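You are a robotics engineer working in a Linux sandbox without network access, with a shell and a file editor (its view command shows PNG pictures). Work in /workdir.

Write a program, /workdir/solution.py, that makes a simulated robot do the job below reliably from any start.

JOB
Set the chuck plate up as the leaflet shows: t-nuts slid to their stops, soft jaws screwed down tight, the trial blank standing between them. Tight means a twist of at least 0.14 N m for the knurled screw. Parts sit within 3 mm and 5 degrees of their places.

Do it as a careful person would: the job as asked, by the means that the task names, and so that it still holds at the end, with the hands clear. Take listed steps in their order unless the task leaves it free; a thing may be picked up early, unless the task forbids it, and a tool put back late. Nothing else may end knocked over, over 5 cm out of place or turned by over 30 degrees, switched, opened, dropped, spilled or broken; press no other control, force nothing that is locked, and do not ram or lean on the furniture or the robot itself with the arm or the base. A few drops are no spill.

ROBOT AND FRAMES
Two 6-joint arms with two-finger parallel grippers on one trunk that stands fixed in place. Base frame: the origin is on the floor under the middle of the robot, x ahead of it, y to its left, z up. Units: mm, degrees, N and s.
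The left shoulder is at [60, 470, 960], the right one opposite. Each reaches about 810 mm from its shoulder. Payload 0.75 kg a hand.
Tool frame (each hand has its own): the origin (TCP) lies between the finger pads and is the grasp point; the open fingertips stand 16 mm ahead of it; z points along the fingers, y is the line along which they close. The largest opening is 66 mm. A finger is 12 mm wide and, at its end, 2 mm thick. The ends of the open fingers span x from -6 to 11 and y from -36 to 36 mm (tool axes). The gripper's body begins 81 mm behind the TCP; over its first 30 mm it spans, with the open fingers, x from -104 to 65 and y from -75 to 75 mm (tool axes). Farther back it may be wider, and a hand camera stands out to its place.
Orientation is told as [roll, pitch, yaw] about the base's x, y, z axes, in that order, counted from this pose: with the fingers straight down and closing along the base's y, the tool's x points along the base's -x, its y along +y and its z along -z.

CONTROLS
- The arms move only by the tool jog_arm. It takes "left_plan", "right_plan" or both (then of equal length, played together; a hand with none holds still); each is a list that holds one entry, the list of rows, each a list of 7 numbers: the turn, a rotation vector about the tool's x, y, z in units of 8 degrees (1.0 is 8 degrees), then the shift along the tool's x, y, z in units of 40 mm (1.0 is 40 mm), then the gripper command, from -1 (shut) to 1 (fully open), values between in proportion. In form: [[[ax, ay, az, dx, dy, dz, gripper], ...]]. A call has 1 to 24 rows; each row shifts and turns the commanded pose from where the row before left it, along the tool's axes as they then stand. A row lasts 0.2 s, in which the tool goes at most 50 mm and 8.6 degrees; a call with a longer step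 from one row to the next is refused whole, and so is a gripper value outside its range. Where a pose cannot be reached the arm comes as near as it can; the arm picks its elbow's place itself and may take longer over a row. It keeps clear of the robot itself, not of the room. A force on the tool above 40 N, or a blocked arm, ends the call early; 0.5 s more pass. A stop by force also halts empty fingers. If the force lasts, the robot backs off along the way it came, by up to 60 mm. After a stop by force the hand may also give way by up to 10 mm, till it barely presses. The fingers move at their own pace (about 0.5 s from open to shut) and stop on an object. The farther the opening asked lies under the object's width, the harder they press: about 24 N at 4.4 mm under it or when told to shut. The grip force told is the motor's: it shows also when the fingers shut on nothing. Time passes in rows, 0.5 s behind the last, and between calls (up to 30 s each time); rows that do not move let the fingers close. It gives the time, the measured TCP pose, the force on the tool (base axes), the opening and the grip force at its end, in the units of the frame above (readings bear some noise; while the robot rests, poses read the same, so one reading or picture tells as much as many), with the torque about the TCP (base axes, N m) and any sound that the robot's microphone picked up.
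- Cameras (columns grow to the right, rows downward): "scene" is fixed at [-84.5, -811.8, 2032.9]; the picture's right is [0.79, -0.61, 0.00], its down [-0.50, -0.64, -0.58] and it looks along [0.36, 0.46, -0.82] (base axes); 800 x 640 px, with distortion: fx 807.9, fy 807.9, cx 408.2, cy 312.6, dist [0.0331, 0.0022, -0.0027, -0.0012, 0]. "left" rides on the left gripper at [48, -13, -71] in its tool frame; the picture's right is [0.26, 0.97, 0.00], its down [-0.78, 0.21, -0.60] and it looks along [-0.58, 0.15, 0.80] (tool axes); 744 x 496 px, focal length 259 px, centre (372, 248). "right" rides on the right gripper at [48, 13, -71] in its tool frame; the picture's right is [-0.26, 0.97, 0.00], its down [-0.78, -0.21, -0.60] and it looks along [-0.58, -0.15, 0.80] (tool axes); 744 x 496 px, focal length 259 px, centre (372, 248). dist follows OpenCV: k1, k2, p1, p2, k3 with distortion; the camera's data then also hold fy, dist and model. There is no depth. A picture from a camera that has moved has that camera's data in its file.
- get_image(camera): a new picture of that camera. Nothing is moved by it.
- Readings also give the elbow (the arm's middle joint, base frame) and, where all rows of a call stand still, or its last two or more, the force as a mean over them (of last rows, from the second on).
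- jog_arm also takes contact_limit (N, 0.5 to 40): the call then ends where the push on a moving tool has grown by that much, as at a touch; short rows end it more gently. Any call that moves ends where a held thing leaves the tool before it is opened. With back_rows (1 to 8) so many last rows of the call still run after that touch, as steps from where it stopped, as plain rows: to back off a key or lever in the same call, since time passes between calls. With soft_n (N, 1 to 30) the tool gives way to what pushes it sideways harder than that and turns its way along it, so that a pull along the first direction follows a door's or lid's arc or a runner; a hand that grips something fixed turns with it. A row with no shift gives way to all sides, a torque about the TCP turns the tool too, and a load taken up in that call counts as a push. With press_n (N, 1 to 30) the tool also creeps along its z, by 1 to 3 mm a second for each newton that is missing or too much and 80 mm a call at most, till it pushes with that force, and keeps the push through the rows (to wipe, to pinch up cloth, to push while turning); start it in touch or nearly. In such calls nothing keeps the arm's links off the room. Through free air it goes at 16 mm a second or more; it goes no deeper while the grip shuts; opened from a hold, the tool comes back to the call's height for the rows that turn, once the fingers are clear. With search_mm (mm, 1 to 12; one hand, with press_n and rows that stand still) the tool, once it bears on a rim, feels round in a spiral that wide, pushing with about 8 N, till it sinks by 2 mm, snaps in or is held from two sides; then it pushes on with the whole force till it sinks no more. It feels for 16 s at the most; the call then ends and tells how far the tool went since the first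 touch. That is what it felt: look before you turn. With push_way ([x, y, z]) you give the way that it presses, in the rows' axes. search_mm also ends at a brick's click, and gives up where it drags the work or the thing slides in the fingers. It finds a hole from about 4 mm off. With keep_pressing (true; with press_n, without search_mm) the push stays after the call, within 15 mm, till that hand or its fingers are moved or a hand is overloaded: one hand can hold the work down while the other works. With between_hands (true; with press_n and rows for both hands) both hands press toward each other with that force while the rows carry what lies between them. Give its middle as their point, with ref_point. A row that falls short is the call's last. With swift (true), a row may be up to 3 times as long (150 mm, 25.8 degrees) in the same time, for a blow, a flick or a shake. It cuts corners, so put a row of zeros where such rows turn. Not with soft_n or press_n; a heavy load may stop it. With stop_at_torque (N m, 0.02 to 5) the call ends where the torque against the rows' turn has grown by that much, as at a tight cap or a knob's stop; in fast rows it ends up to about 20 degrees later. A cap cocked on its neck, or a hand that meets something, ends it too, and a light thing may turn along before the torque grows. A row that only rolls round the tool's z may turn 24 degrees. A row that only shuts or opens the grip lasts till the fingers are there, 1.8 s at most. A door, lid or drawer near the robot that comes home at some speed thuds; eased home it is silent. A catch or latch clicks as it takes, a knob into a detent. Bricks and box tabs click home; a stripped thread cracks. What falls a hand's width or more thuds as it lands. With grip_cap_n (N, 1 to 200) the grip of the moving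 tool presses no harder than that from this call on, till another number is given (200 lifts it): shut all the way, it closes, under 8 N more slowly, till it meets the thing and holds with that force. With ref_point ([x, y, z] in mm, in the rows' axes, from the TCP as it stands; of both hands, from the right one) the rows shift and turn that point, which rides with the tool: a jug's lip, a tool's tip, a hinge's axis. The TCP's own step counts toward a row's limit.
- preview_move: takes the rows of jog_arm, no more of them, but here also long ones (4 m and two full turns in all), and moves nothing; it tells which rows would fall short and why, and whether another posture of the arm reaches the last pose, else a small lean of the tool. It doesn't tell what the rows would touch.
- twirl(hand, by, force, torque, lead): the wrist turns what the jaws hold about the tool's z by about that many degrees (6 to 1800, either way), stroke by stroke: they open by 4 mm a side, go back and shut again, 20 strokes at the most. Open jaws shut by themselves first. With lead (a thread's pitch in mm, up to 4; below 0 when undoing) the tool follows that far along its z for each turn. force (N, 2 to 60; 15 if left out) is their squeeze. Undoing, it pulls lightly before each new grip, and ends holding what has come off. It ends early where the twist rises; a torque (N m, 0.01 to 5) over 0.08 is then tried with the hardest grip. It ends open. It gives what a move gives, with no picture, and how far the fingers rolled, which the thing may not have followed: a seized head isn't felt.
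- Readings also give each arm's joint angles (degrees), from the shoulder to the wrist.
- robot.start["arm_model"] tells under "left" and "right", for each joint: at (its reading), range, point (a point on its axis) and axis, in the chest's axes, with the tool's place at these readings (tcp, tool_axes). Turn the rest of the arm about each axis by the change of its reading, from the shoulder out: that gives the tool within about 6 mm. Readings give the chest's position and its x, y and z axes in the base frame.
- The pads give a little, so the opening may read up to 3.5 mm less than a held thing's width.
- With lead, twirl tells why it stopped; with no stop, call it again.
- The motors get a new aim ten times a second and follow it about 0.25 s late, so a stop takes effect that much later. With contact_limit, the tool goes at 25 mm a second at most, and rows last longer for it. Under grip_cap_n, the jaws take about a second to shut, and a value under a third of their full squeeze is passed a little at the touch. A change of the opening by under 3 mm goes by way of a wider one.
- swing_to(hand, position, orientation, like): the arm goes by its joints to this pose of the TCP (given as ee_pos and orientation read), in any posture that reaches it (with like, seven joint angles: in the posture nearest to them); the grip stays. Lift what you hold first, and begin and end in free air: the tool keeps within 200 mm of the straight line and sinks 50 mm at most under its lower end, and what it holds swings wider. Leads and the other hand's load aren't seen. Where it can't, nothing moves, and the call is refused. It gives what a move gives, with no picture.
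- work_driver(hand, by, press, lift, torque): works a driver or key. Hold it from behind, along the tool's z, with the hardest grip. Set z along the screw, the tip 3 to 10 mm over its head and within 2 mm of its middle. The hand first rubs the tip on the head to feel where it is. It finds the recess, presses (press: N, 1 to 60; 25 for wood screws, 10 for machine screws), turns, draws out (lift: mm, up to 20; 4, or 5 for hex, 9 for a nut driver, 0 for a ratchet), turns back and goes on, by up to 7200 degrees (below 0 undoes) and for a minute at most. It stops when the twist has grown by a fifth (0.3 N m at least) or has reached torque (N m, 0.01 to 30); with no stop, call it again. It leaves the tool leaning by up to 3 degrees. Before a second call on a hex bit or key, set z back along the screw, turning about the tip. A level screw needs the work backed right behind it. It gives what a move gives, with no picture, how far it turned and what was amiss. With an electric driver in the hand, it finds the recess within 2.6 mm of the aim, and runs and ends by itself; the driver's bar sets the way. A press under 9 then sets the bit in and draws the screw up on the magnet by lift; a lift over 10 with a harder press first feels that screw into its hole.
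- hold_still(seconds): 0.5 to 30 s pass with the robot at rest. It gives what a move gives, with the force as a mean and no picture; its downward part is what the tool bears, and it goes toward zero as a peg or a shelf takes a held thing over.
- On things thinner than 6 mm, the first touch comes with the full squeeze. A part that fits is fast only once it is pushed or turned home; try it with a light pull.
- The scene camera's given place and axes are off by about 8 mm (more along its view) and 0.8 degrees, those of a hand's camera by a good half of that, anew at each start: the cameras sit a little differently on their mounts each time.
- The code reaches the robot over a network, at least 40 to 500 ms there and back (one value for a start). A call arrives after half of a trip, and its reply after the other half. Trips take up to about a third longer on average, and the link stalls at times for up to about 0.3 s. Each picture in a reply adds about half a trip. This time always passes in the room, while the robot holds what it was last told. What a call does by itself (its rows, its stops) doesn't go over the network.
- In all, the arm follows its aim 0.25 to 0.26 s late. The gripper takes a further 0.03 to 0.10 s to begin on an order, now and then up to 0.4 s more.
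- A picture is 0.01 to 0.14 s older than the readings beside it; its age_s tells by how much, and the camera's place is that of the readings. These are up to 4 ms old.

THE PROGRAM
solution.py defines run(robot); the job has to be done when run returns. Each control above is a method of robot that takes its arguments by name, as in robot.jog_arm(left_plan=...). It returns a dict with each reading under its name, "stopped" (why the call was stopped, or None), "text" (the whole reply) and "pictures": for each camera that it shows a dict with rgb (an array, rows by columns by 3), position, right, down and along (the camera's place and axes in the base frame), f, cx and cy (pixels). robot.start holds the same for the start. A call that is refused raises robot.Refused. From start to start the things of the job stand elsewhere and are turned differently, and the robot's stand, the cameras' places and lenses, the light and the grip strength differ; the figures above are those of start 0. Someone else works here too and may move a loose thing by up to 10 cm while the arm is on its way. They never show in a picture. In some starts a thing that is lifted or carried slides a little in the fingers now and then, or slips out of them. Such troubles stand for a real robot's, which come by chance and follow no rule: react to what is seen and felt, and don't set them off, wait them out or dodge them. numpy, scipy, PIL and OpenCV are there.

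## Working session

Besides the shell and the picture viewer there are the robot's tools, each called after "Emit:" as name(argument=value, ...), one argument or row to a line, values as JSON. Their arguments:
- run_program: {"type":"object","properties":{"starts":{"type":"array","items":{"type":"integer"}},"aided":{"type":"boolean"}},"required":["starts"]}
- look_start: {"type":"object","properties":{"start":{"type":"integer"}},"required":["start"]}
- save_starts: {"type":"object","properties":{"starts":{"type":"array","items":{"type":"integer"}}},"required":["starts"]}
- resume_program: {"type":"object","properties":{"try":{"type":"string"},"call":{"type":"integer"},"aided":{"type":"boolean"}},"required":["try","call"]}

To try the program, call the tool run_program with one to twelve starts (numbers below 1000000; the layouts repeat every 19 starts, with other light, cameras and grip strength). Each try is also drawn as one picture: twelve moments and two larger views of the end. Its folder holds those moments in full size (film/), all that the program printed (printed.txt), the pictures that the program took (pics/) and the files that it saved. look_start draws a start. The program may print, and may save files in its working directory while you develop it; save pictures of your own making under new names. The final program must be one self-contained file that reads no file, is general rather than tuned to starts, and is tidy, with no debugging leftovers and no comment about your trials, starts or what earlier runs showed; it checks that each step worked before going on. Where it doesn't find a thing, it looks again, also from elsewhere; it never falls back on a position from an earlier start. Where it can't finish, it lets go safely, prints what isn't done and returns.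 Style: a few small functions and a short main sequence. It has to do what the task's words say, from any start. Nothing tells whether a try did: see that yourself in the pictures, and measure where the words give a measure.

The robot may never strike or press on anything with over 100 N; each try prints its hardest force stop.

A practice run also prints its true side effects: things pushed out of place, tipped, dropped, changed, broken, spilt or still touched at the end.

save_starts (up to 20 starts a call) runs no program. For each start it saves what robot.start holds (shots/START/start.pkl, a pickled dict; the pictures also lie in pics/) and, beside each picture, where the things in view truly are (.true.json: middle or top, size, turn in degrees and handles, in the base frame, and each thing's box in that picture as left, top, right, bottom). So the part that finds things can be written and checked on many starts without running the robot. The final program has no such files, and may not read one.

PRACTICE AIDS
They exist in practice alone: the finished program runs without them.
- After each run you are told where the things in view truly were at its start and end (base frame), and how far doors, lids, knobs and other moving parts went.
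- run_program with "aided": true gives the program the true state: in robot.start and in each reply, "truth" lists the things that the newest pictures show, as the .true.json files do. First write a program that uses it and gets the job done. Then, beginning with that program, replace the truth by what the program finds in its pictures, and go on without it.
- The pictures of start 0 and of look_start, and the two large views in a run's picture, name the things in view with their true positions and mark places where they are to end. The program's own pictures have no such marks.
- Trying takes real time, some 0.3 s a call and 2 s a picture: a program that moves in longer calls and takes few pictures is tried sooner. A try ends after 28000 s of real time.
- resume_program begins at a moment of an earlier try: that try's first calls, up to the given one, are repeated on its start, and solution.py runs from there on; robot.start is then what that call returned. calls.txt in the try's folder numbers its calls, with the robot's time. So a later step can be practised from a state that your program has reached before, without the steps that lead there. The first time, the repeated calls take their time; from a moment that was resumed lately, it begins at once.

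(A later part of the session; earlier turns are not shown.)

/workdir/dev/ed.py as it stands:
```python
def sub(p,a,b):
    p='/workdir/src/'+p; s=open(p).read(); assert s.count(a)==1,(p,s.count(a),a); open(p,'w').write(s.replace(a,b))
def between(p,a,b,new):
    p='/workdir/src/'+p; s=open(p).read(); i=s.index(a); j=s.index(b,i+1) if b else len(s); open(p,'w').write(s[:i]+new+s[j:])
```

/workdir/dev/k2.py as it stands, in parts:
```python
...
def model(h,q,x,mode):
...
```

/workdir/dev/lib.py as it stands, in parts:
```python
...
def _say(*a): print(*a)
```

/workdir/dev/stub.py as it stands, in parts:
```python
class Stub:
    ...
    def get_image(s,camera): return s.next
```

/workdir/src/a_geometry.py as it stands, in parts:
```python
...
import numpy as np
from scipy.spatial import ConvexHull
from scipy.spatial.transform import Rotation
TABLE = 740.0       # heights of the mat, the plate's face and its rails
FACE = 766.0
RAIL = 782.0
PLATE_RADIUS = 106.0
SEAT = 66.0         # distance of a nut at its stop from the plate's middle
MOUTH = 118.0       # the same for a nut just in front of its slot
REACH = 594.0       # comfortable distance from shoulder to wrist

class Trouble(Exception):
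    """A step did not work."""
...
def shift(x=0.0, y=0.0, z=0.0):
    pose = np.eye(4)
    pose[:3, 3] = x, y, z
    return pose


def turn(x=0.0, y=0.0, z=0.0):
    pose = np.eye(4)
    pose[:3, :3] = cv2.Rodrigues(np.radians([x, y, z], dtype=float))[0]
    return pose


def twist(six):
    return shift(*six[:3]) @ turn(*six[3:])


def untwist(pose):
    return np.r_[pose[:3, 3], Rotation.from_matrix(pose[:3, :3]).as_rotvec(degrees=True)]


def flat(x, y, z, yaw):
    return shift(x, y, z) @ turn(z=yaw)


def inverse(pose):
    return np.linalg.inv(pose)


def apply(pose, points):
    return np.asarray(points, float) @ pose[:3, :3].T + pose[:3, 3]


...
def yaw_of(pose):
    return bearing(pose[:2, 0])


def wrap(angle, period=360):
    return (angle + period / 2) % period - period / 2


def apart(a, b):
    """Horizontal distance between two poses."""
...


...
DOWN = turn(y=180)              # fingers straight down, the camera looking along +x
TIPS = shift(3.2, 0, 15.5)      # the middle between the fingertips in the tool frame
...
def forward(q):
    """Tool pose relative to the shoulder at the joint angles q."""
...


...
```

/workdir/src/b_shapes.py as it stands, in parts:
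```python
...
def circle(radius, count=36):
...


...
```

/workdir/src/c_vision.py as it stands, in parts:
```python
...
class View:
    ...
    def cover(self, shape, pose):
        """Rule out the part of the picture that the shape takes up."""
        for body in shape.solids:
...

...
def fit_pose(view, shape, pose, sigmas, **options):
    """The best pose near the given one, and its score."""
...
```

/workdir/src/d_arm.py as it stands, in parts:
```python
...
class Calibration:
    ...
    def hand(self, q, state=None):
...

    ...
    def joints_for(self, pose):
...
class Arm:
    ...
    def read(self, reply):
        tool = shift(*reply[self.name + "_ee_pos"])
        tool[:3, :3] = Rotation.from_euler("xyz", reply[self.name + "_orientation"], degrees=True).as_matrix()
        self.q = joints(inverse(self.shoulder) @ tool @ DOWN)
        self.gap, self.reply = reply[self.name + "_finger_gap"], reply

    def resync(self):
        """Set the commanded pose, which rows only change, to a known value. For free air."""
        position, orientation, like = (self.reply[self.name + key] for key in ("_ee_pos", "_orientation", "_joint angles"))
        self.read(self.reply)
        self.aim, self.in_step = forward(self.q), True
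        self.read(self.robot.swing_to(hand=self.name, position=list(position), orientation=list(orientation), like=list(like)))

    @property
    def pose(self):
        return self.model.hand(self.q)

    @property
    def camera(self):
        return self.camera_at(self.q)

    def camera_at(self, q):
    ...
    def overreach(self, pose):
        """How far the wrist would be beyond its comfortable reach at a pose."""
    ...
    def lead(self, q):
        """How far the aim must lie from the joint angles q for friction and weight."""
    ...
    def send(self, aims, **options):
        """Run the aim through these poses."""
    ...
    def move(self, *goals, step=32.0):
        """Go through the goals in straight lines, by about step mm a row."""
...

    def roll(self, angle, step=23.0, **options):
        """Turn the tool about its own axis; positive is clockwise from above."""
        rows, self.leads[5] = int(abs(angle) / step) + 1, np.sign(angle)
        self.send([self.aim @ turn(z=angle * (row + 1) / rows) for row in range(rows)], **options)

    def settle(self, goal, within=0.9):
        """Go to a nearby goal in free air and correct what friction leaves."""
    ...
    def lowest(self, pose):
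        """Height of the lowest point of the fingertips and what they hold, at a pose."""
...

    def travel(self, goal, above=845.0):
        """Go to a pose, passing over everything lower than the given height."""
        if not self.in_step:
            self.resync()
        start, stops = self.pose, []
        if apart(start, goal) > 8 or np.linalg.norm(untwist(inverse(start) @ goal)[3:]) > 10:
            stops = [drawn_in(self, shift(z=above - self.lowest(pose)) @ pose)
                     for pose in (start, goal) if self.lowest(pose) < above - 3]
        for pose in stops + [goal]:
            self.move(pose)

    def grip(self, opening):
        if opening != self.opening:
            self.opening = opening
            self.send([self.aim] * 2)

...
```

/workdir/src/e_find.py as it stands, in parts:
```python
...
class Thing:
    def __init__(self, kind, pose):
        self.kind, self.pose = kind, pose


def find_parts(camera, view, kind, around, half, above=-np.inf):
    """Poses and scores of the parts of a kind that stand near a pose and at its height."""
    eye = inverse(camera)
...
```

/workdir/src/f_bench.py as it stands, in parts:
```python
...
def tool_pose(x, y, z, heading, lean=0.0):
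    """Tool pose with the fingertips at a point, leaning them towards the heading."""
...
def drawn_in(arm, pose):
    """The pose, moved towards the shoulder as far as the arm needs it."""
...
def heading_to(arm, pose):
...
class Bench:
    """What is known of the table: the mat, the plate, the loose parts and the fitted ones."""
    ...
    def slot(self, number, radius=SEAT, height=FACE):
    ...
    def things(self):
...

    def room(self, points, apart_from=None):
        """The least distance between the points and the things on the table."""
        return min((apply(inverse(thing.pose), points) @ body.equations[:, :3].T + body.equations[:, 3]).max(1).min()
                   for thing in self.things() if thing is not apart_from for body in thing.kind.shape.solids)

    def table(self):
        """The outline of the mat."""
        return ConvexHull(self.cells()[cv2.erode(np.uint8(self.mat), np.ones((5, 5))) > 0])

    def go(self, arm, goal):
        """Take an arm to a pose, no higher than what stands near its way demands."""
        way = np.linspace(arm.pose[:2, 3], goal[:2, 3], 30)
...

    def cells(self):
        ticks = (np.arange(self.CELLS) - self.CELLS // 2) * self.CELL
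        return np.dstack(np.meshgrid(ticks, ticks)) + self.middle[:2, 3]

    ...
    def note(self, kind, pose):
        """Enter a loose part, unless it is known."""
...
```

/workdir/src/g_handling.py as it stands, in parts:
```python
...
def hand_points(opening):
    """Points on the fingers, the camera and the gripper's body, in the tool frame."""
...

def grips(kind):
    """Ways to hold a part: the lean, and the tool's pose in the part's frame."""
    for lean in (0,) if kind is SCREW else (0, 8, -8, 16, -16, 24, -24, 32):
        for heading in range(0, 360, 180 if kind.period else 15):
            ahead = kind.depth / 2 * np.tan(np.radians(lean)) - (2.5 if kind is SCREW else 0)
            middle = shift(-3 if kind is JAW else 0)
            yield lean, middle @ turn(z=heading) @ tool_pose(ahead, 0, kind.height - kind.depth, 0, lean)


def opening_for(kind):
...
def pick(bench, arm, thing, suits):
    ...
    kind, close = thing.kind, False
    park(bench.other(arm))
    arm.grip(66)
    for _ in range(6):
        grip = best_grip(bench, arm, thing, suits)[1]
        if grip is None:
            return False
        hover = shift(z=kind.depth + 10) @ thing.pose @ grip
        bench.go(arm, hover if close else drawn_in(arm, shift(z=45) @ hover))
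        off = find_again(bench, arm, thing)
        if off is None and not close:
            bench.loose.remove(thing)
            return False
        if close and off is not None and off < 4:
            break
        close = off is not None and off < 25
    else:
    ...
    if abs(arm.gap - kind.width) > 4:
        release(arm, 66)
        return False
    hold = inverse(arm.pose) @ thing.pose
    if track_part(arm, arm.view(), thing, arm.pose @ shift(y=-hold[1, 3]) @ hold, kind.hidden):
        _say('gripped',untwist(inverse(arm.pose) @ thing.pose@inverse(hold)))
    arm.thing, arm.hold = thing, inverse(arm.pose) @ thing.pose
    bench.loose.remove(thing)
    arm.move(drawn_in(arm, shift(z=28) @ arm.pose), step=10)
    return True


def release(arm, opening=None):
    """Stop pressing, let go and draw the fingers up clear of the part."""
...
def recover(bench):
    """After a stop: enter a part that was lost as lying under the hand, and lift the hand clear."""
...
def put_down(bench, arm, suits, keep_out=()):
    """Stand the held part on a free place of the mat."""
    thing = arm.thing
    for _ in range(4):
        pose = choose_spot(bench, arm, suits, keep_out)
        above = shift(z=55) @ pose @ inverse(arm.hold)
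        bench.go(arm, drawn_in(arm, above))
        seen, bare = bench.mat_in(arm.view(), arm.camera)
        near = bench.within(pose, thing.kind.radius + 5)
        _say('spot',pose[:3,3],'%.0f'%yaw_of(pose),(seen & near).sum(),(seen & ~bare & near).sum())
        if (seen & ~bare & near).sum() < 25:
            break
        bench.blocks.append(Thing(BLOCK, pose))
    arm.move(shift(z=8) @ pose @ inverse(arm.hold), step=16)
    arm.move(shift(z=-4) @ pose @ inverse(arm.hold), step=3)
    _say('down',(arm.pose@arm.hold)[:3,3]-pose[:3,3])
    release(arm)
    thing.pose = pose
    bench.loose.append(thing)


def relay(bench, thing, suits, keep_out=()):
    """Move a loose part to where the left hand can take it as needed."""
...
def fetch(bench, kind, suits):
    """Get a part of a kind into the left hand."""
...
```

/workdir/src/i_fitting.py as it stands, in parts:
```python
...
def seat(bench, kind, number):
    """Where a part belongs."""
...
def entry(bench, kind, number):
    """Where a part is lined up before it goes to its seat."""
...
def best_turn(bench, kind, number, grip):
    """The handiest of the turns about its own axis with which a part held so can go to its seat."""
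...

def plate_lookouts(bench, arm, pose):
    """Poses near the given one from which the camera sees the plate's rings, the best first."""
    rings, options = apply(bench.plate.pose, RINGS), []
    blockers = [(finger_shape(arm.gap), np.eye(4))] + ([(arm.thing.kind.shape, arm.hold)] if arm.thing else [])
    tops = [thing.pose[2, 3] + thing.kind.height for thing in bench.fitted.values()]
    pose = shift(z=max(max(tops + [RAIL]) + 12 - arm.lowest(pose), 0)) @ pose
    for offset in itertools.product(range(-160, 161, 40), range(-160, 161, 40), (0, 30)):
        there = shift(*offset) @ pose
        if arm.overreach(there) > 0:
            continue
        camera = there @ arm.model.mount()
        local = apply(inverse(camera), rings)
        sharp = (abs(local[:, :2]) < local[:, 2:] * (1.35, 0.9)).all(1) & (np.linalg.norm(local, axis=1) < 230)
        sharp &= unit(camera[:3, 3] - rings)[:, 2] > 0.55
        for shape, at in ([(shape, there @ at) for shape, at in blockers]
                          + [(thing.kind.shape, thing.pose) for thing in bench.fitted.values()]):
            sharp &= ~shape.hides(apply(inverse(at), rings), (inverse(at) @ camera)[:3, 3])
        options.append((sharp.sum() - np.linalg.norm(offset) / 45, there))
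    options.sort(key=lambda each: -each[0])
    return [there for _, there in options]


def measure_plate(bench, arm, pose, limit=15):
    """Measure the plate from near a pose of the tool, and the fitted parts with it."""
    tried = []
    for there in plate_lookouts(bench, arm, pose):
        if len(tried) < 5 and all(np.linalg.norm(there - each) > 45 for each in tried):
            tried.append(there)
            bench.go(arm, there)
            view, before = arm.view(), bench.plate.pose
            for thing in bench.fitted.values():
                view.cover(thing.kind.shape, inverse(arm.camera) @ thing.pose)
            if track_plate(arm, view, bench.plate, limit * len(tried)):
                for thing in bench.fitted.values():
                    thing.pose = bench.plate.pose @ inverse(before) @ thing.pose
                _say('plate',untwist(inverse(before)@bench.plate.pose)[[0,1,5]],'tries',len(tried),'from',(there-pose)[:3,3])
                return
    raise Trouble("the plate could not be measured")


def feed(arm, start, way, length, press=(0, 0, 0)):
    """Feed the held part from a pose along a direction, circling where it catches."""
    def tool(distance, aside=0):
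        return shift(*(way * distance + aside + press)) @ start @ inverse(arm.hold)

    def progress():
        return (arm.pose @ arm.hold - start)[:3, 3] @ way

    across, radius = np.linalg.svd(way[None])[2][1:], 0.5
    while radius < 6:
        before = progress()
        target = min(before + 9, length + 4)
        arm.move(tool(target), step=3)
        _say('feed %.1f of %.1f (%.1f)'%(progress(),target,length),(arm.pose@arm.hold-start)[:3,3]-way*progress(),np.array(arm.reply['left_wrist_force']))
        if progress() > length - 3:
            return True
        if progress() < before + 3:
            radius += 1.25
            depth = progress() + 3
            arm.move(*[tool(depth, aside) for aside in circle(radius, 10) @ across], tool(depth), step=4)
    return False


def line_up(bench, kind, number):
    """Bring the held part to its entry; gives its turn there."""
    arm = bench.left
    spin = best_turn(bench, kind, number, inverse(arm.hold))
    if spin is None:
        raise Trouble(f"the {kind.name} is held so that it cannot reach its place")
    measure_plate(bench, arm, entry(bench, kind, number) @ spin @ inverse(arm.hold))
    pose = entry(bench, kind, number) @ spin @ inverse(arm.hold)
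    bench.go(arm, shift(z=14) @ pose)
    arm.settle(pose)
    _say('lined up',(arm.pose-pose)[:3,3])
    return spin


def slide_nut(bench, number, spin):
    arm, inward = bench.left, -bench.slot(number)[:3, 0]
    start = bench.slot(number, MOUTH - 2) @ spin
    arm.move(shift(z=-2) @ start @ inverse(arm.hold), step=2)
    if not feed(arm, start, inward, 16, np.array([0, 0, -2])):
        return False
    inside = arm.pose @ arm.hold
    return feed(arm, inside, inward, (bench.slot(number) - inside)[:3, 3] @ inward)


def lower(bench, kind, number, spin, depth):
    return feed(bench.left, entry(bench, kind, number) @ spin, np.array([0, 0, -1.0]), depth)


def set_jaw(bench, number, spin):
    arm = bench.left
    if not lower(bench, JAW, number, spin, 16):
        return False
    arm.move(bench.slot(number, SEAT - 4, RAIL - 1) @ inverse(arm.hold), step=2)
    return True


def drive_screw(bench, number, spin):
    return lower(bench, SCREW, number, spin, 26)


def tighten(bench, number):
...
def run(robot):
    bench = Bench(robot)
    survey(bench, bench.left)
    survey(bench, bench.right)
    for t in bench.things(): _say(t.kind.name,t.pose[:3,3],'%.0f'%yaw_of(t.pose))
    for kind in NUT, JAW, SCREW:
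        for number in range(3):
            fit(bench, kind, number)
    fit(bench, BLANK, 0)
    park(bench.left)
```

Emit:
resume_program(
  try="014_start22",
  call=356,
  aided=true,
)

```text
start 22: the program ran to its end; ended at 652 s after 33 calls; force stops 0; side effects: cj screw2 is still touched; picture: runs/015_start22/film.png
truly, at the start (base frame, mm): bare chuck plate middle [447.0, 160.0, 761.0], turned -17.0 degrees; t-nut middle [341.0, 447.0, 754.0], turned -48.0 degrees; soft jaw middle [395.0, -26.0, 757.0], turned 157.0 degrees; t-nut middle [346.0, 385.0, 754.0], turned -30.0 degrees; soft jaw middle [401.0, -152.0, 757.0], turned -154.0 degrees; t-nut middle [406.0, 391.0, 754.0], turned -9.0 degrees; soft jaw middle [337.0, -276.0, 757.0], turned 145.0 degrees; trial blank middle [506.0, -34.0, 777.0], turned 77.0 degrees; knurled screw middle [491.0, 450.0, 765.0], turned -90.0 degrees; knurled screw middle [491.0, 400.0, 765.0], turned -90.0 degrees; knurled screw middle [492.0, 350.0, 765.0], turned -90.0 degrees; screw holder middle [491.0, 400.0, 751.0], turned -90.0 degrees; leaflet middle [753.0, 219.0, 873.0], turned -76.0 degrees
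truly, at the end (base frame, mm): bare chuck plate middle [447.0, 160.0, 761.0], turned -17.0 degrees; soft jaw middle [506.0, 142.0, 799.0], turned -18.0 degrees; soft jaw middle [433.0, 219.0, 799.0], turned 103.0 degrees; soft jaw middle [402.0, 118.0, 799.0], turned -137.0 degrees; trial blank middle [506.0, -34.0, 777.0], turned 77.0 degrees; knurled screw middle [491.0, 450.0, 765.0], turned -90.0 degrees; knurled screw middle [491.0, 400.0, 765.0], turned -90.0 degrees; knurled screw middle [511.0, 141.0, 807.0], turned -122.0 degrees; leaflet middle [753.0, 219.0, 873.0], turned -76.0 degrees; screw holder middle [491.0, 400.0, 751.0], turned -90.0 degrees
0 q 153.7 [510.3, 139.4, 835.2] F [-2.1, 1.8, 0.1] T 0.02 17.3 28.4 [([510.0, 141.0, 808.0], 98.0)]
180 q -25.5 [510.9, 139.5, 835.1] F [-1.2, 0.6, 2.1] T 0.03 17.3 28.3 [([511.0, 141.0, 808.0], -82.0)]
185 q -30.6 [510.9, 139.5, 835.0] F [-1.2, 0.5, 2.9] T 0.05 17.3 28.3 
190 q -35.5 [511.0, 139.5, 835.0] F [-0.4, 1.3, 2.7] T 0.04 17.3 28.3 
195 q -40.6 [511.0, 139.5, 835.0] F [-0.7, 1.3, 2.6] T 0.01 17.3 27.8 [([511.0, 141.0, 807.0], -97.0)]
200 q -45.6 [511.0, 139.5, 835.0] F [-1.3, 1.1, 2.4] T 0.08 17.3 27.7 
205 q -50.4 [511.0, 139.5, 835.0] F [-0.9, 2.0, 3.1] T 0.07 17.3 28.1 
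210 q -55.4 [511.1, 139.4, 835.0] F [-5.4, 3.4, 2.1] T 0.12 17.3 28.1 [([511.0, 141.0, 807.0], -111.0)]
215 q -60.1 [511.0, 139.3, 835.0] F [-4.3, 3.2, 1.2] T 0.15 17.0 27.8 
220 q -64.8 [511.0, 138.7, 834.9] F [-0.8, 0.9, 3.8] T 0.15 17.3 28.2 
225 q -69.4 [510.9, 138.5, 834.8] F [-0.3, 0.2, 2.2] T 0.2 17.3 28.1 [([511.0, 141.0, 807.0], -118.0)]
230 q -74.3 [510.6, 138.2, 834.7] F [-0.3, 1.0, 4.2] T 0.25 17.3 28.0 
235 q -79.5 [510.4, 137.8, 834.6] F [-0.3, 0.3, 7.1] T 0.14 17.3 27.5 
240 q -84.6 [510.0, 137.4, 834.6] F [-2.6, 1.7, 4.9] T 0.15 17.3 28.0 [([511.0, 141.0, 807.0], -120.0)]
245 q -90.0 [509.5, 137.1, 834.6] F [-2.9, 3.3, 3.5] T 0.13 17.3 27.6 
250 q -94.5 [509.1, 137.0, 834.6] F [-2.7, 1.2, 4.5] T 0.2 17.3 28.1 
255 q -99.3 [508.5, 136.9, 834.5] F [-4.8, 3.5, 2.9] T 0.29 17.0 27.8 [([511.0, 141.0, 807.0], -121.0)]
260 q -104.6 [508.7, 137.4, 834.4] F [-2.0, 0.9, 2.5] T 0.2 17.3 27.9 
265 q -110.0 [509.3, 138.2, 834.4] F [-3.0, 2.0, -0.3] T 0.18 17.3 28.5 
270 q -114.7 [509.6, 138.5, 834.4] F [-3.2, 2.0, 0.7] T 0.15 17.3 27.8 [([511.0, 141.0, 807.0], -121.0)]
275 q -119.5 [510.1, 138.8, 834.5] F [-3.5, 1.5, 0.2] T 0.21 17.3 27.9 
280 q -124.7 [510.3, 138.9, 834.5] F [0.0, -0.5, -0.8] T 0.18 17.0 27.9 
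285 q -129.9 [511.0, 139.0, 834.3] F [-0.6, 0.8, 1.6] T 0.21 17.3 27.7 [([511.0, 141.0, 807.0], -122.0)]
290 q -134.9 [511.5, 139.0, 834.3] F [-0.4, -0.3, 2.8] T 0.14 17.0 28.6
```

```bash
cd /workdir; ls runs; cat dev/e6.py; for r in runs/006* runs/005*; do echo $r; head -c 1500 $r/printed.txt; done 2>/dev/null | cut -c1-200 | head -60
```

```text
002_start17
003_start3
004_start3
004_start8
005_start3
006_start3
007_start17
007_start2
007_start5
007_start7
008_start3
009_start3
010_start0
010_start9
011_start0
011_start4
011_start9
012_start16
012_start3
013_start16
013_start22
013_start3
014_start22
014_start41
015_start22
def settle(A,p,R,n=4):
    p=np.array(p,float)
    A.go(p,R)
    off=np.zeros(3)
    for i in range(n):
        e=p-A.p
        if np.linalg.norm(e)<1.5: break
        off+=e*0.8; A.go(p+off,R)
def push(L,robot,C,a,sgn,n):
    C=np.array([*C,0.]); a=np.radians(a); u=np.array([np.cos(a),np.sin(a),0]); v=sgn*np.array([-u[1],u[0],0])
    P=C+u*75-v*45-[5,7,0]
    L.go(P+[0,0,880],toolR(-30)); settle(L,P+[0,0,815],toolR(-30))
    settle(L,P+[0,0,790],toolR(-30))
    for i in range(n):
        r=L.go(L.cp+v*18,toolR(-30),step=6)
        r2=robot.get_image(camera='left'); t=[ (t['centre'],t['yaw']) for t in r2['truth'] if 'plate' in t['name']];print(t)
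        if r['stopped']: break
    L.go(L.cp-v*55,L.cR); L.go(L.cp+[0,0,120],L.cR)
    return t[0]
def run(robot):
    L=Arm(robot,'left')
    L.g=-1
    C,a=(447,160),-17
    for k in range(2):
        C,a=push(L,robot,C[:2],a+120,1,6)
    C,a=push(L,robot,C[:2],a,1,6)
runs/006_start3
left go [467.9 241.1 880. ] [  0.   0. -30.] -> [-3.1  2.6  0.9] [0.1 0.3 0.3] F [-1.8, 0.8, 0.4] t 1.6 None []
left go [467.9 241.1 815. ] [  0.   0. -30.] -> [ 3.7 -1.6  5.4] [-0.2 -0.3 -0. ] F [0.8, 0.1, -0.5] t 2.6 None []
left go [464.9 242.3 810.7] [  0.   0. -30.] -> [ 3.7 -1.2  4.3] [-0.2 -0.3 -0. ] F [1.9, 0.1, 1.3] t 3.3 None []
left go [467.9 241.1 790. ] [  0.   0. -30.] -> [ 2.2 -0.7  5.1] [-0.2 -0.3 -0. ] F [-0.3, 0.0, 0.6] t 4.1 None []
left go [466.1 241.6 785.9] [  0.   0. -30.] -> [ 4.1 -1.2  5.2] [-0.2 -0.4 -0. ] F [0.4, -0.1, 0.7] t 4.9 None []
left go [464.2 242.1 785. ] [  0.   0. -30.] -> [ 4.  -0.7  3.6] [-0.2 -0.3 -0. ] F [1.6, -0.6, 0.7] t 5.6 None []
left go [456.4 240.3 785. ] [  0.   0. -30.] -> [7.2 1.9 0.2] [-0.1 -0.3  0.3] F [4.8, -0.7, 4.7] t 6.6 None []
left go [448.6 238.5 785. ] [  0.   0. -30.] -> [14.7  3.9  0.6] [-0.7 -1.2  1.2] F [14.1, -5.8, -1.7] t 7.6 None []
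left go [440.8 236.7 785. ] [  0.   0. -30.] -> [21.4  7.1  1.9] [-0.9 -2.   1.7] F [21.2, -5.7, -6.0] t 8.5 None []
[([447.0, 160.0, 761.0], -17.0)]
left go [433.  234.9 785. ] [  0.   0. -30.] -> [26.5 10.2  3.8] [-1.1 -2.6  2.2] F [22.0, -5.1, -5.0] t 9.6 None []
left go [425.2 233.2 785. ] [  0.   0. -30.] -> [31.3 13.3  5. ] [-1.2 -3.   2.7] F [26.7, -6.2, -5.1] t 10.6 None []
left go [417.4 231.4 785. ] [  0.   0. -30.] -> [34.7 15.9  5.9] [-1.1 -3.1  3. ] F [26.8, -4.5, -5.1] t 11.6 None []
[([443.0, 161.0, 761.0], -15.0)]
left go [409.6 229.6 785. ] [  0.   0. -30.] -> [runs/005_start3
right go [ 401. -152.  900.] [ 0.  0. 26.] -> [-0.4  0.9  6.8] [ 0.7 -0.5 -0.3] F [-0.1, 0.8, 1.3] t 1.8 None []
right go [ 401. -152.  820.] [ 0.  0. 26.] -> [1.8 2.8 6.9] [ 0.7 -0.5 -0.2] F [0.9, 0.7, 1.3] t 2.8 None []
right go [ 399.6 -154.2  814.5] [ 0.  0. 26.] -> [1.3 3.3 5.9] [ 0.7 -0.5 -0.2] F [0.0, 0.6, 1.6] t 3.7 None []
right go [ 401. -152.  775.] [ 0.  0. 26.] -> [1.9 3.  6.5] [ 0.7 -0.5 -0.2] F [-0.4, 0.5, 0.9] t 4.6 None []
right go [ 399.5 -154.4  769.8] [ 0.  0. 26.] -> [1.6 3.5 6.4] [ 0.7 -0.5 -0.2] F [0.6, 1.0, 1.1] t 5.4 None []
right go [ 399.4 -155.3  768.8] [ 0.  0. 26.] -> [0.8 3.6 5.8] [ 0.7 -0.5 -0.2] F [0.3, 0.5, 0.9] t 6.1 None []
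grip 35.1 23.6 [-1.0, -2.4, 3.9]
right go [ 401. -152.  900.] [ 0.  0. 26.] -> [ -3.5  -2.1 -13.8] [-0.7  1.5  0. ] F [0.6, 0.4, -2.7] t 9.3 None []
time: 10.9
left_ee_pos: [388.9, 324.4, 1009.9]
left_orientation: [0.4, 0.7, 0.0]
left_wrist_force: [-0.9, 0.7, -0.6]
left_mean force: [-0.5, 0.26, -0.22]
left_torque: [-0.01, -0.02, -0.01]
left_finger_gap: 65.9
left_grasp_force: 0.0
left_joint angles: [23.9, 1.4, 0.0, 98.0, 0.0, 81.5, 23.9]
left_elbow: [121.1, 443.0, 1257.9]
right_ee_pos: [397.5, -154.1, 887.0]
right_orientation: [0.0, 1.7, 26.0]
right_wrist_force: [0.6, 0.9, -4.1]
right_mean force: [0.17, 0.41, -3.05]
right_torque: [0.06, 0.0, -0.05]
right_finger_gap: 35.1
right_grasp_force: 23.2
right_joint angles: [42.9, 27.2, 0.0, 84.9, 0.6, 69.6, 16.6]
right_elbow: [199.1, -340.9, 1200.1]
chest position: [0.0, -0.0, 960
```

```bash
cd /workdir && cut -c1-150 runs/006_start3/printed.txt | sed 's/  */ /g; s/None \[\]//; s/left go//' | sed -n '13,32p'; grep '^\[' runs/006_start3/printed.txt | tr '\n' ' '
```

```text
 [417.4 231.4 785. ] [ 0. 0. -30.] -> [34.7 15.9 5.9] [-1.1 -3.1 3. ] F [26.8, -4.5, -5.1] t 11.6 
[([443.0, 161.0, 761.0], -15.0)]
 [409.6 229.6 785. ] [ 0. 0. -30.] -> [35.7 18.6 6.5] [-1.1 -3.1 3.1] F [24.2, -2.6, -3.3] t 12.7 
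 [401.8 227.8 785. ] [ 0. 0. -30.] -> [33.7 20.3 6.6] [-0.6 -2.6 2.9] F [20.6, 1.1, 1.5] t 13.6 
 [394. 226. 785.] [ 0. 0. -30.] -> [39.4 22.2 7.1] [-1.1 -3.3 3.6] F [26.3, -0.8, -1.3] t 14.6 
[([433.0, 162.0, 761.0], -9.0)]
 [386.2 224.2 785. ] [ 0. 0. -30.] -> [33. 21. 6.8] [-0.5 -2.6 2.8] F [17.3, 3.6, 5.1] t 15.7 
 [378.4 222.4 785. ] [ 0. 0. -30.] -> [40.5 22.9 7.1] [-0.9 -3.2 3.8] F [24.8, 0.6, -0.9] t 16.6 
 [370.6 220.6 785. ] [ 0. 0. -30.] -> [31.5 20.3 7.1] [-0.4 -2.3 2.7] F [13.9, 5.2, 6.1] t 17.6 
[([415.0, 157.0, 761.0], 0.0)]
 [362.8 218.8 785. ] [ 0. 0. -30.] -> [39. 22.2 7.3] [-0.8 -2.9 3.6] F [22.5, 2.6, 1.2] t 18.7 
 [355. 217. 785.] [ 0. 0. -30.] -> [35.7 21.6 7.4] [-0.5 -2.6 3.2] F [15.7, 7.6, 5.8] t 19.7 
 [405.3 242. 792.4] [ 0. 0. -30.] -> [0.3 2.5 1.2] [ 0.1 -0. 0. ] F [-2.0, 2.0, -0.1] t 20.6 
 [405.3 242. 912.4] [ 0. 0. -30.] -> [ -0.1 2.8 -10. ] [ 0.8 1. -0. ] F [0.2, -1.2, -1.8] t 21.8 
[([447.0, 160.0, 761.0], -17.0)] [([443.0, 161.0, 761.0], -15.0)] [([433.0, 162.0, 761.0], -9.0)] [([415.0, 157.0, 761.0], 0.0)] 
```

```bash
cd /workdir/dev && python3 - <<'E'
from ed import *
# ---- arm
sub('d_arm.py','''    def roll(self''','''    def press(self, goal):
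        """Aim at a pose that a contact keeps the tool from reaching."""
        q = self.model.joints_for(goal)
        self.send([forward(q + self.lead(q))] * 2)

    def roll(self''')
between('d_arm.py','    def travel(','    def grip(','''    def travel(self, goal, above=845.0):
        """Go to a pose, passing over everything lower than the given height."""
        start, stops = self.pose, []
        if apart(start, goal) > 8 or np.linalg.norm(untwist(inverse(start) @ goal)[3:]) > 10:
            stops = [drawn_in(self, shift(z=above - self.lowest(pose)) @ pose)
                     for pose in (start, goal) if self.lowest(pose) < above - 3]
        self.resync()
        for pose in stops + [goal]:
            self.move(pose)

''')
between('d_arm.py','    def resync(','    @property','''    def resync(self):
        """Rows only change the commanded pose; where it is not known, set it anew. For free air."""
        if not self.in_step:
            position, orientation, like = (list(self.reply[f"{self.name}_{key}"])
                                           for key in ("ee_pos", "orientation", "joint angles"))
            self.read(self.reply)
            self.aim, self.in_step = forward(self.q), True
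            self.read(self.robot.swing_to(hand=self.name, position=position, orientation=orientation, like=like))

''')
sub('d_arm.py','''        self.gap, self.reply = reply[self.name + "_finger_gap"], reply
''','''        self.gap, self.reply = reply[self.name + "_finger_gap"], reply
        self.force, self.torque = np.linalg.norm(reply[self.name + "_wrist_force"]), reply[self.name + "_torque"][2]
''')
# ---- bench
between('f_bench.py','    def room(','    def table(','''    def room(self, points, apart_from=None):
        """The least distance between the points and the things on the table, up to 30 mm."""
        least = 30.0
        for thing in self.things():
            local = apply(inverse(thing.pose), points)
            local = local[np.linalg.norm(local, axis=1) < np.hypot(thing.kind.radius, thing.kind.height) + least]
            for body in thing.kind.shape.solids if thing is not apart_from else ():
                least = (local @ body.equations[:, :3].T + body.equations[:, 3]).max(1).min(initial=least)
        return least

''')
between('f_bench.py','    def go(','    def cells(','')
sub('g_handling.py','''def grips(kind):''','''def way_round(bench, start, end, radius):
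    """Points from start to end, round the plate where a straight line would cross it."""
    line, middle = np.linspace(start, end, int(np.linalg.norm(end - start) / 20) + 2), bench.plate.pose[:2, 3]
    a, b = (start - middle) @ (1, 1j), (end - middle) @ (1, 1j)
    if min(abs(a), abs(b)) < PLATE_RADIUS - 50 or np.linalg.norm(line - middle, axis=1).min() > min(abs(a), abs(b), radius) - 5:
        return line
    angles = np.angle(a) + np.linspace(0, 1, len(line) + 4) * np.angle(b / a)
    arc = np.linspace(max(abs(a), radius), max(abs(b), radius), len(angles))[:, None] * np.c_[np.cos(angles), np.sin(angles)]
    return np.vstack([np.linspace(start, middle + arc[0], int(max(radius - abs(a), 0) / 20) + 1, endpoint=False), middle + arc,
                      np.linspace(end, middle + arc[-1], int(max(radius - abs(b), 0) / 20) + 1, endpoint=False)[::-1]])


def carry(bench, arm, goal):
    """Take the held part to a pose of the tool, low over the mat and no higher than the things on the way demand."""
    arm.resync()
    start, end, kind = arm.q, arm.model.joints_for(goal), arm.thing.kind
    points = np.vstack([hand_points(arm.gap), apply(arm.hold, kind.shape.edges[::3, 0])])
    way, poses = [arm.pose[:2, 3], goal[:2, 3]], []
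    way = way_round(bench, *way, PLATE_RADIUS + kind.radius + 20) if apart(arm.pose, goal) > 150 else np.linspace(*way, 6)
    for share, place in zip(np.linspace(0, 1, len(way)), way):
        pose = arm.model.hand(start + share * (end - start))
        pose[:2, 3] = place
        pose[2, 3] += TABLE + 14 - arm.lowest(pose)
        pose = drawn_in(arm, pose)
        while bench.room(apply(pose, points)) < 11:
            pose = drawn_in(arm, shift(z=5) @ pose)
        poses.append(pose)
    heights = maximum_filter1d([pose[2, 3] for pose in poses], 5)
    heights[-1] = max(heights[-1], goal[2, 3])
    poses = [drawn_in(arm, shift(z=height - pose[2, 3]) @ pose) for height, pose in zip(heights, poses)]
    if poses[0][2, 3] > arm.pose[2, 3] + 4:
        arm.move(poses[0], step=14)
    arm.move(*poses[1:], step=26)
    if poses[-1][2, 3] > goal[2, 3] + 2:
        arm.move(goal, step=14)


def go(bench, arm, goal):
    if arm.thing:
        carry(bench, arm, goal)
    else:
        way = np.linspace(arm.pose[:2, 3], goal[:2, 3], 30)
        tops = [thing.top() for thing in bench.things()
                if np.linalg.norm(way - thing.pose[:2, 3], axis=1).min() < thing.kind.radius + 120]
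        arm.travel(goal, max(tops + [RAIL]) + 14)


def grips(kind):''')
sub('e_find.py','''        self.kind, self.pose = kind, pose
''','''        self.kind, self.pose = kind, pose

    def top(self):
        return apply(self.pose, self.kind.shape.corners)[:, 2].max()
''')
sub('a_geometry.py','from scipy.spatial import C','from scipy.ndimage import maximum_filter1d\nfrom scipy.spatial import C')
for f in ('g_handling.py','i_fitting.py'):
    p='/workdir/src/'+f; s=open(p).read(); open(p,'w').write(s.replace('bench.go(arm,','go(bench, arm,'))
sub('g_handling.py','''    arm.move(drawn_in(arm, shift(z=28) @ arm.pose), step=10)
''','''    arm.move(drawn_in(arm, shift(z=32 if kind is SCREW else 14) @ arm.pose), step=8)
''')
sub('g_handling.py','''        above = shift(z=55) @ pose @ inverse(arm.hold)
''','''        above = shift(z=30) @ pose @ inverse(arm.hold)
''')
E
cat > ../src/h_plate.py <<'E'
# ---------------------------------------------------------------- bringing the plate within reach

RAIL_SIDE = 78, 23      # where the fingertips push a rail, in the frame of its slot
PIVOT = 109.0           # the pushed plate turns about a point this far off on the other side
SEAT_REACH = 577.0      # the left hand turns a screw up to this far from its shoulder


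def pushed(plate, number, angle):
    """The plate's pose after a rail of that slot has been pushed round by an angle."""
    pivot = turn(z=120 * number) @ shift(-PIVOT)
    return plate @ pivot @ turn(z=angle) @ inverse(pivot)


def push_pose(arm, plate, number, sense, back=0.0):
    """Pose of the tool with its shut fingertips at the side of a rail, leaning only as far as reach demands."""
    spot = plate @ turn(z=120 * number) @ shift(RAIL_SIDE[0], -sense * (RAIL_SIDE[1] + 8), 4)
    away = heading_to(arm, spot)
    lean = np.degrees(np.arcsin(np.clip((apart(spot, arm.shoulder) + 20 - REACH) / 215, 0, 1)))
    spot = spot @ shift(y=-sense * (back + 0.23 * lean))
    return (flat(*spot[:3, 3], away) @ turn(y=-lean) @ turn(z=yaw_of(spot) - 90 * sense - away)
            @ DOWN @ inverse(TIPS)), lean


def beyond_reach(bench, plate):
    return max(apart(plate @ turn(z=120 * number) @ shift(SEAT), bench.left.shoulder) for number in range(3)) - SEAT_REACH


def in_the_way(things, plate, mouths=False):
    """The things too close to the plate at a pose, or to the mouths of its slots."""
    places = [(plate, PLATE_RADIUS + 9)]
    places += [(plate @ turn(z=120 * number) @ shift(MOUTH), 26) for number in range(3) if mouths]
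    return {thing for thing in things for pose, radius in places if apart(thing.pose, pose) < radius + thing.kind.radius}


def plan_pushes(bench):
    """The shortest row of pushes (slot, angle, pose after it), and the loose parts to be cleared for it."""
    edges, arm = bench.table().equations, bench.left
    screws = [thing for thing in bench.loose if thing.kind is SCREW]
    movable = [thing for thing in bench.loose if thing.kind is not SCREW]
    plans, finished = [(0.0, [], bench.plate.pose, set())], []
    for _ in range(8):
        longer = []
        for cost, pushes, plate, cleared in plans:
            if beyond_reach(bench, plate) < (-5 if pushes else 3) and not in_the_way(screws, plate, True):
                cleared = cleared | in_the_way(movable, plate, True) if pushes else in_the_way(movable, plate, True) - in_the_way(movable, plate)
                finished.append((cost + len(cleared), pushes, cleared))
                continue
            for number, angle in itertools.product(range(3), (-26, -17, -9, 9, 17, 26)):
                after = pushed(plate, number, angle)
                inside = -(edges[:, :2] @ after[:2, 3] + edges[:, 2]).max()
                pose, lean = push_pose(arm, plate, number, np.sign(angle))
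                askew = abs(wrap(yaw_of(pose @ DOWN) - heading_to(arm, pose)))
                if inside > 70 and lean < 23 and askew < 115 and not in_the_way(bench.blocks, after):
                    longer.append((cost + 1 + abs(angle) / 100 + lean / 40 + max(100 - inside, 0) / 30,
                                   pushes + [(number, angle, after)], after, cleared | in_the_way(movable, after)))
        plans = sorted(longer, key=lambda plan: plan[0] + len(plan[3]) + max(beyond_reach(bench, plan[2]), 0) / 20)[:50]
        if finished and (not plans or min(plan[0] for plan in plans) > min(plan[0] for plan in finished)):
            break
    if not finished:
        raise Trouble("there is no way to bring the plate within reach")
    return min(finished, key=lambda plan: plan[0])[1:]


def push_plate(bench, number, angle):
    """Push a rail sideways with the shut fingertips, following the arc that the plate takes."""
    arm, sense = bench.left, np.sign(angle)
    measure_plate(bench, arm, shift(z=40) @ push_pose(arm, bench.plate.pose, number, sense)[0])
    plate, lever = bench.plate.pose, np.radians(PIVOT + RAIL_SIDE[0])
    start = push_pose(arm, plate, number, sense, back=9)[0]
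    arm.grip(0)
    go(bench, arm, drawn_in(arm, shift(z=26) @ start))
    arm.settle(start, 1.5)
    arm.move(push_pose(arm, plate, number, sense)[0], step=5)
    turned, aimed, correction = 0.0, 8.0, np.zeros(6)
    while turned < abs(angle) - 1.5 and aimed - turned * lever < 56 and arm.force < 34:
        now = pushed(plate, number, sense * turned)
        pose, ahead = push_pose(arm, now, number, sense)[0], sense * (now @ turn(z=120 * number))[:3, 1]
        gained = (arm.pose @ TIPS - pose @ TIPS)[:3, 3] @ ahead
        correction += 0.7 * untwist(inverse(arm.pose @ TIPS) @ shift(*gained * ahead) @ pose @ TIPS)
        turned, aimed = turned + gained / lever, aimed + 6
        arm.press(shift(*(aimed - turned * lever + gained) * ahead) @ pose @ TIPS @ twist(correction) @ inverse(TIPS))
        _say('push %.1f lag %.0f F %.0f z %.1f'%(turned,aimed-turned*lever,arm.force,(arm.pose@TIPS)[2,3]),correction)
    bench.plate.pose = pushed(plate, number, sense * turned)
    back = push_pose(arm, bench.plate.pose, number, sense, back=8)[0]
    arm.move(back, step=10)
    arm.move(drawn_in(arm, shift(z=35) @ back), step=14)
    arm.grip(66)


def bring_plate_near(bench):
    """Slide the plate until the left hand stands upright over all three screws, clearing its way first."""
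    for _ in range(16):
        pushes, cleared = plan_pushes(bench)
        _say('PLAN',[(n,a,p[:2,3].round()) for n,a,p in pushes],[(t.kind.name,t.pose[:2,3].round()) for t in cleared])
        if cleared:
            nearest = min(cleared, key=lambda thing: apart(thing.pose, bench.plate.pose))
            relay(bench, nearest, lambda grip: True, [Thing(PLATE, pose) for _, _, pose in pushes])
        elif pushes:
            push_plate(bench, *pushes[0][:2])
            measure_plate(bench, bench.left, tool_pose(*bench.plate.pose[:2, 3], 830, heading_to(bench.left, bench.plate.pose), 10), 35)
        else:
            return
    raise Trouble("the plate could not be brought within reach")


E
python3 - <<'E'
from ed import *
s=open('/workdir/src/i_fitting.py').read()
a=s.index('def plate_lookouts'); b=s.index('def feed(')
look=s[a:b]; open('/workdir/src/i_fitting.py','w').write(s[:a]+s[b:])
look=look.replace('''    tops = [thing.pose[2, 3] + thing.kind.height for thing in bench.fitted.values()]
''','''    tops = [thing.top() for thing in bench.fitted.values()]
''').replace("'from',(there-pose)[:3,3])","'from',(there-pose)[:3,3],bench.plate.pose[:2,3],'%.1f'%yaw_of(bench.plate.pose),[(t['centre'][:2],t['yaw']) for t in _R.truth if 'plate' in t['name']])")
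sub('h_plate.py','def pushed(',look+'def pushed(')
between('i_fitting.py','def feed(','def line_up','''def feed(arm, start, way, length, guided, press=(0, 0, 0)):
    """Feed the held part from a pose along a direction, in short steps until it is guided.

    Where it catches it is moved round in circles; a screw, which would tilt, is lifted and set on anew.
    """
    def tool(distance, aside=0):
        return shift(*(way * distance + aside + press)) @ start @ inverse(arm.hold)

    def progress():
        return (arm.pose @ arm.hold - start)[:3, 3] @ way

    across, catches, target = np.linalg.svd(way[None])[2][1:], 0, progress()
    while catches < 4:
        target = min(target + (3.5 if target < guided else 8), length + 3.5)
        arm.move(tool(target), step=3)
        _say('feed %.1f of %.1f (%.1f)'%(progress(),target,length),(arm.pose@arm.hold-start)[:3,3]-way*progress(),np.array(arm.reply['left_wrist_force']))
        if progress() > length - 2.5:
            return True
        if progress() < target - (3 if way[2] else 5) or target > length + 3:
            catches, target = catches + 1, progress()
            if arm.thing.kind is SCREW and target < guided:
                target -= 2.5
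                arm.settle(tool(target), 0.6)
            else:
                ring = circle(0.8 + catches, 10) @ across
                arm.move(*[tool(target + 2.5, aside) for aside in ring], tool(target + 2.5), step=4)
                target = progress()
    return False


''')
between('i_fitting.py','def line_up','def run(','''def line_up(bench, kind, number):
    """Bring the held part to where it enters; gives that pose of the part."""
    arm = bench.left
    spin = best_turn(bench, kind, number, inverse(arm.hold))
    if spin is None:
        raise Trouble(f"the {kind.name} is held so that it cannot reach its place")
    measure_plate(bench, arm, entry(bench, kind, number) @ spin @ inverse(arm.hold))
    start = entry(bench, kind, number) @ spin
    go(bench, arm, drawn_in(arm, shift(z=10) @ start @ inverse(arm.hold)))
    if kind is SCREW:
        jaw = bench.fitted[JAW, number]
        pose, score = fit_pose(arm.view(), JAW.shape, inverse(arm.camera) @ jaw.pose, (2, 1, 0.3, 0.2, 0.2, 1))
        _say('jaw',untwist(inverse(jaw.pose)@arm.camera@pose),score)
        if score > 0.6:
            start[:2, 3] = (arm.camera @ pose)[:2, 3]
    arm.settle(start @ inverse(arm.hold))
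    _say('lined up',(arm.pose@arm.hold-start)[:3,3])
    return start


def nudge_inward(bench, number):
    """Push what the left hand grips along its slot until the nut is at its stop."""
    arm, inward = bench.left, -bench.slot(number)[:3, 0]
    for _ in range(4):
        before = arm.pose
        arm.move(shift(*5 * inward) @ before, step=2)
        _say('nudge',(arm.pose - before)[:3, 3] @ inward)
        if (arm.pose - before)[:3, 3] @ inward < 1.5:
            break


def slide_nut(bench, number, start):
    arm, inward = bench.left, -bench.slot(number)[:3, 0]
    start = shift(*2 * inward + (0, 0, -4)) @ start
    arm.move(shift(z=-2) @ start @ inverse(arm.hold), step=2)
    if not feed(arm, start, inward, 16, 7, (0, 0, -2)):
        return False
    inside = arm.pose @ arm.hold
    return feed(arm, inside, inward, (bench.slot(number) - inside)[:3, 3] @ inward, 0)


def lower(bench, kind, number, start):
    depth = (start - seat(bench, kind, number))[2, 3] - (7 if kind is SCREW else 0)
    return feed(bench.left, start, np.array([0, 0, -1.0]), depth, 9)


def grip_head(bench, number, roll):
    """Grip a fitted screw's head anew, with the wrist rolled to the given angle."""
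    arm, screw = bench.left, bench.fitted[SCREW, number].pose
    arm.grip(opening_for(SCREW))
    arm.resync()
    arm.roll(roll - arm.q[5])
    height = seat(bench, SCREW, number)[2, 3] + SCREW.height - 8 + TIPS[2, 3]
    arm.settle(flat(*screw[:2, 3], height, yaw_of(arm.pose @ DOWN)) @ DOWN @ shift(-1.2), 1.2)
    arm.grip(0)
    if abs(arm.gap - SCREW.width) > 3.5:
        raise Trouble("the fingers missed the screw's head")


def run_in(bench, number):
    """One stroke on a screw; tells whether it met resistance."""
    arm = bench.left
    grip_head(bench, number, -155)
    arm.move(shift(z=-2) @ arm.pose)
    try:
        arm.roll(310, 13.5, stop_at_torque=0.1)
    except Stopped:
        return True
    finally:
        _say('stroke q5 %.0f'%arm.q[5],arm.torque,arm.gap,(arm.pose-bench.fitted[SCREW,number].pose)[:2,3],arm.reply['stopped'])
    return False


def wring(bench, number):
    """Turn a screw slowly until the pads slip on its head; gives the twist that it has borne."""
    arm = bench.left
    grip_head(bench, number, -70)
    start, torques = arm.pose, []
    while len(torques) < 14 and apart(arm.pose, start) < 3 and sum(torque > TIGHT for torque in torques) < 5:
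        arm.roll(10, 5.5)
        torques.append(arm.torque)
    _R.get_image(camera='left')
    _say('wring',torques,(arm.pose-start)[:3,3],[(t['centre'],t['yaw']) for t in _R.truth if 'knurled' in t['name'] and np.hypot(*(t['centre'][:2]-start[:2,3]))<30])
    return np.mean(sorted(torques)[-3:]) - 0.03


def tighten(bench, number):
    """Screw a jaw down, with its nut at the stop."""
    arm = bench.left
    for _ in range(10):
        if run_in(bench, number):
            arm.roll(-70, 12)
            nudge_inward(bench, number)
            arm.move(arm.pose)
            bench.fitted[SCREW, number].pose[:2, 3] = seat(bench, SCREW, number)[:2, 3]
            twists = [wring(bench, number) for _ in range(2)]
            if max(twists) >= TIGHT:
                return True
    return False


def inspect(bench, kind, number):
    """Whether a picture shows the part at its seat."""
    arm = bench.left
    view, pose = arm.view(), seat(bench, kind, number)
    for (other, _), thing in bench.fitted.items():
        if thing.top() > pose[2, 3] + kind.height + 2:
            view.cover(other.shape, inverse(arm.camera) @ thing.pose)
    above = {NUT: RAIL, JAW: RAIL - 1}.get(kind, RAIL + JAW.height) - pose[2, 3]
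    seen, score = fit_pose(view, kind.shape, inverse(arm.camera) @ pose, (2, 2, 1.5, 1, 1, 2), reaches=(7, 4, 3, 2, 2), above=above)
    off = untwist(inverse(pose) @ arm.camera @ seen)
    _say('INSPECT',kind.name,off,'%.2f'%score)
    return score > 0.55 and np.linalg.norm(off[:3]) < 2.5


def fit(bench, kind, number):
    arm = bench.left
    for _ in range(8):
        try:
            if not arm.thing:
                fetch(bench, kind, lambda grip: best_turn(bench, kind, number, grip) is not None)
            start = line_up(bench, kind, number)
            done = slide_nut(bench, number, start) if kind is NUT else lower(bench, kind, number, start)
            if done:
                break
            _say('NOT IN')
            arm.move(start @ inverse(arm.hold), step=6)
        except Stopped as e:
            _say('STOP',e)
            recover(bench)
    else: raise Trouble('no fit')
    if kind in (NUT, JAW):
        nudge_inward(bench, number)
    _say('FIT',kind.name,number,done)
    thing = arm.thing
    thing.pose = seat(bench, kind, number)
    bench.fitted[kind, number] = thing
    if kind is SCREW:
        thing.pose[:2, 3] = start[:2, 3]
        arm.move(arm.pose); arm.thing=None
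        _say('TIGHT',tighten(bench, number))
    release(arm, opening_for(kind))
    inspect(bench, kind, number)


''')
sub('i_fitting.py','''    for kind in NUT, JAW, SCREW:''','''    bring_plate_near(bench)
    for kind in NUT, JAW, SCREW:''')
sub('a_geometry.py','''REACH = 594.0 ''','''TIGHT = 0.14        # N m
REACH = 594.0 ''')
E
cat > pl.py <<'E'
from lib import *
class A: shoulder=shift(60,470,960)
for s in range(19):
    T={}
    for f in sorted(glob.glob(f'/workdir/shots/{s}/pics/*.true.json')):
        for t in json.load(open(f))['things']: T[t['name'],tuple(t['centre'])]=t
    b=Bench.__new__(Bench); b.left=A; b.middle=shift(500,0,TABLE); b.loose=[]; b.blocks=[]; b.fitted={}
    K={'t-nut':NUT,'soft jaw':JAW,'knurled screw':SCREW,'trial blank':BLANK}
    for (n,c),t in T.items():
        if n in K: b.note(K[n],flat(*c,t['yaw']))
        if 'plate' in n: b.plate=Thing(PLATE,flat(*c[:2],FACE,t['yaw']))
    b.mat=b.cells()[...,0]>b.plate.pose[0,3]-205
    t0=time.time()
    try: P,C=plan_pushes(b); print(s,b.plate.pose[:2,3],[(n,a) for n,a,p in P],P and P[-1][2][:2,3].round(),[t.kind.name for t in C],'%.1fs'%(time.time()-t0))
    except Trouble as e: print(s,e)
E
python3 pl.py
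```

```text
0 there is no way to bring the plate within reach
1 [536. 123.] [(2, -17), (1, 17), (1, 17)] [456. 111.] [] 0.5s
2 [458.  85.] [(2, 17), (0, -17)] [423. 129.] [] 0.2s
3 [447. 160.] [] [] [] 0.0s
4 [492.  -9.] [(1, 26), (2, -26), (1, 17), (2, -17)] [397.  95.] [] 0.5s
5 [453.  91.] [(1, 26)] [406. 105.] [] 0.1s
6 [503.  58.] [(0, 26), (0, 17), (0, 17)] [403. 101.] [] 0.5s
7 [455.  70.] [(2, 17), (0, -17)] [420. 114.] [] 0.2s
8 [555.  70.] [(0, -17), (0, 26), (2, 26), (0, -26), (2, 9), (0, -26)] [469. 159.] [] 0.8s
9 [555. 170.] [(2, 17), (0, -26)] [522. 231.] [] 0.3s
10 [510.  33.] [(2, -17), (1, 26), (0, 26)] [441. 103.] [] 0.5s
11 [455.  20.] [(2, 17), (0, -26), (0, -17)] [431. 111.] [] 0.4s
12 [455.  70.] [(2, 17), (0, -17)] [420. 114.] [] 0.2s
13 [461. 103.] [(1, 26)] [412. 102.] [] 0.1s
14 [541. 147.] [(1, -26), (0, 17)] [477. 181.] [] 0.3s
15 [505.  70.] [(2, 17), (0, -17), (0, -26)] [481. 161.] [] 0.5s
16 [441. 106.] [] [] [] 0.0s
17 [405.  20.] [(2, 17), (0, -26)] [372.  81.] ['t-nut'] 0.3s
18 [555. 120.] [(0, -9), (2, 26), (2, 26)] [463. 159.] ['t-nut'] 0.6s
```

```bash
cd /workdir/dev && python3 - <<'E'
from ed import *
between('h_plate.py','def beyond_reach','def in_the_way','''def farthest_seat(arm, plate):
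    return max((plate @ turn(z=120 * number) @ shift(SEAT) for number in range(3)), key=lambda seat: apart(seat, arm.shoulder))


''')
sub('h_plate.py','''SEAT_REACH = 577.0      # the left hand turns a screw up to this far from its shoulder
''','')
sub('h_plate.py','''    plans, finished =''','''    seat = farthest_seat(arm, bench.plate.pose)
    limit = apart(seat, arm.shoulder) - arm.overreach(tool_pose(*seat[:2, 3], 855, heading_to(arm, seat)))

    def excess(plate):
        return apart(farthest_seat(arm, plate), arm.shoulder) - limit

    plans, finished =''')
sub('h_plate.py','beyond_reach(bench, plate) < (-5 if pushes else 3)','excess(plate) < (-9 if pushes else -2)')
sub('h_plate.py','''        plans = sorted(longer, key=lambda plan: plan[0] + len(plan[3]) + max(beyond_reach(bench, plan[2]), 0) / 20)[:50]
''','''        longer.sort(key=lambda plan: plan[0] + len(plan[3]) + max(excess(plan[2]), 0) / 20, reverse=True)
        distinct = {(*(plan[2][:2, 3] // 12), yaw_of(plan[2]) % 120 // 12): index for index, plan in enumerate(longer)}
        plans = [longer[index] for index in sorted(distinct.values())[-80:]]
''')
E
sed -i 's/^class A: .*/class A:\n    shoulder=shift(60,470,960)\n    def overreach(p): return np.linalg.norm(wrist_of(inverse(A.shoulder)@p))-REACH/' pl.py; python3 pl.py
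```

```text
0 there is no way to bring the plate within reach
1 [536. 123.] [(2, -17), (1, 17), (1, 17)] [456. 111.] [] 0.7s
2 [458.  85.] [(2, 17), (0, -17)] [423. 129.] [] 0.3s
3 [447. 160.] [] [] [] 0.0s
4 [492.  -9.] [(1, 26), (2, -26), (1, 9), (2, -26)] [420. 108.] [] 0.8s
5 [453.  91.] [(1, 26)] [406. 105.] [] 0.1s
6 [503.  58.] [(0, 26), (0, 17), (0, 17)] [403. 101.] [] 0.5s
7 [455.  70.] [(2, 17), (0, -17)] [420. 114.] [] 0.3s
8 [555.  70.] [(0, -17), (0, 26), (2, 26), (0, -26), (2, 9), (0, -26)] [469. 159.] [] 0.8s
9 [555. 170.] [(2, 17), (0, -26)] [522. 231.] [] 0.4s
10 [510.  33.] [(2, -17), (1, 26), (0, 26)] [441. 103.] [] 0.4s
11 [455.  20.] [(0, -26), (1, -26)] [418.  75.] [] 0.3s
12 [455.  70.] [(2, 17), (0, -17)] [420. 114.] [] 0.4s
13 [461. 103.] [(1, 26)] [412. 102.] [] 0.1s
14 [541. 147.] [(1, -17), (0, 26)] [472. 154.] [] 0.4s
15 [505.  70.] [(2, 17), (0, -17), (0, -26)] [481. 161.] [] 0.6s
16 [441. 106.] [] [] [] 0.0s
17 [405.  20.] [(0, -26), (0, -17)] [434.  94.] ['t-nut'] 0.6s
18 [555. 120.] [(0, -9), (2, 26), (2, 26)] [463. 159.] ['t-nut'] 0.9s
```

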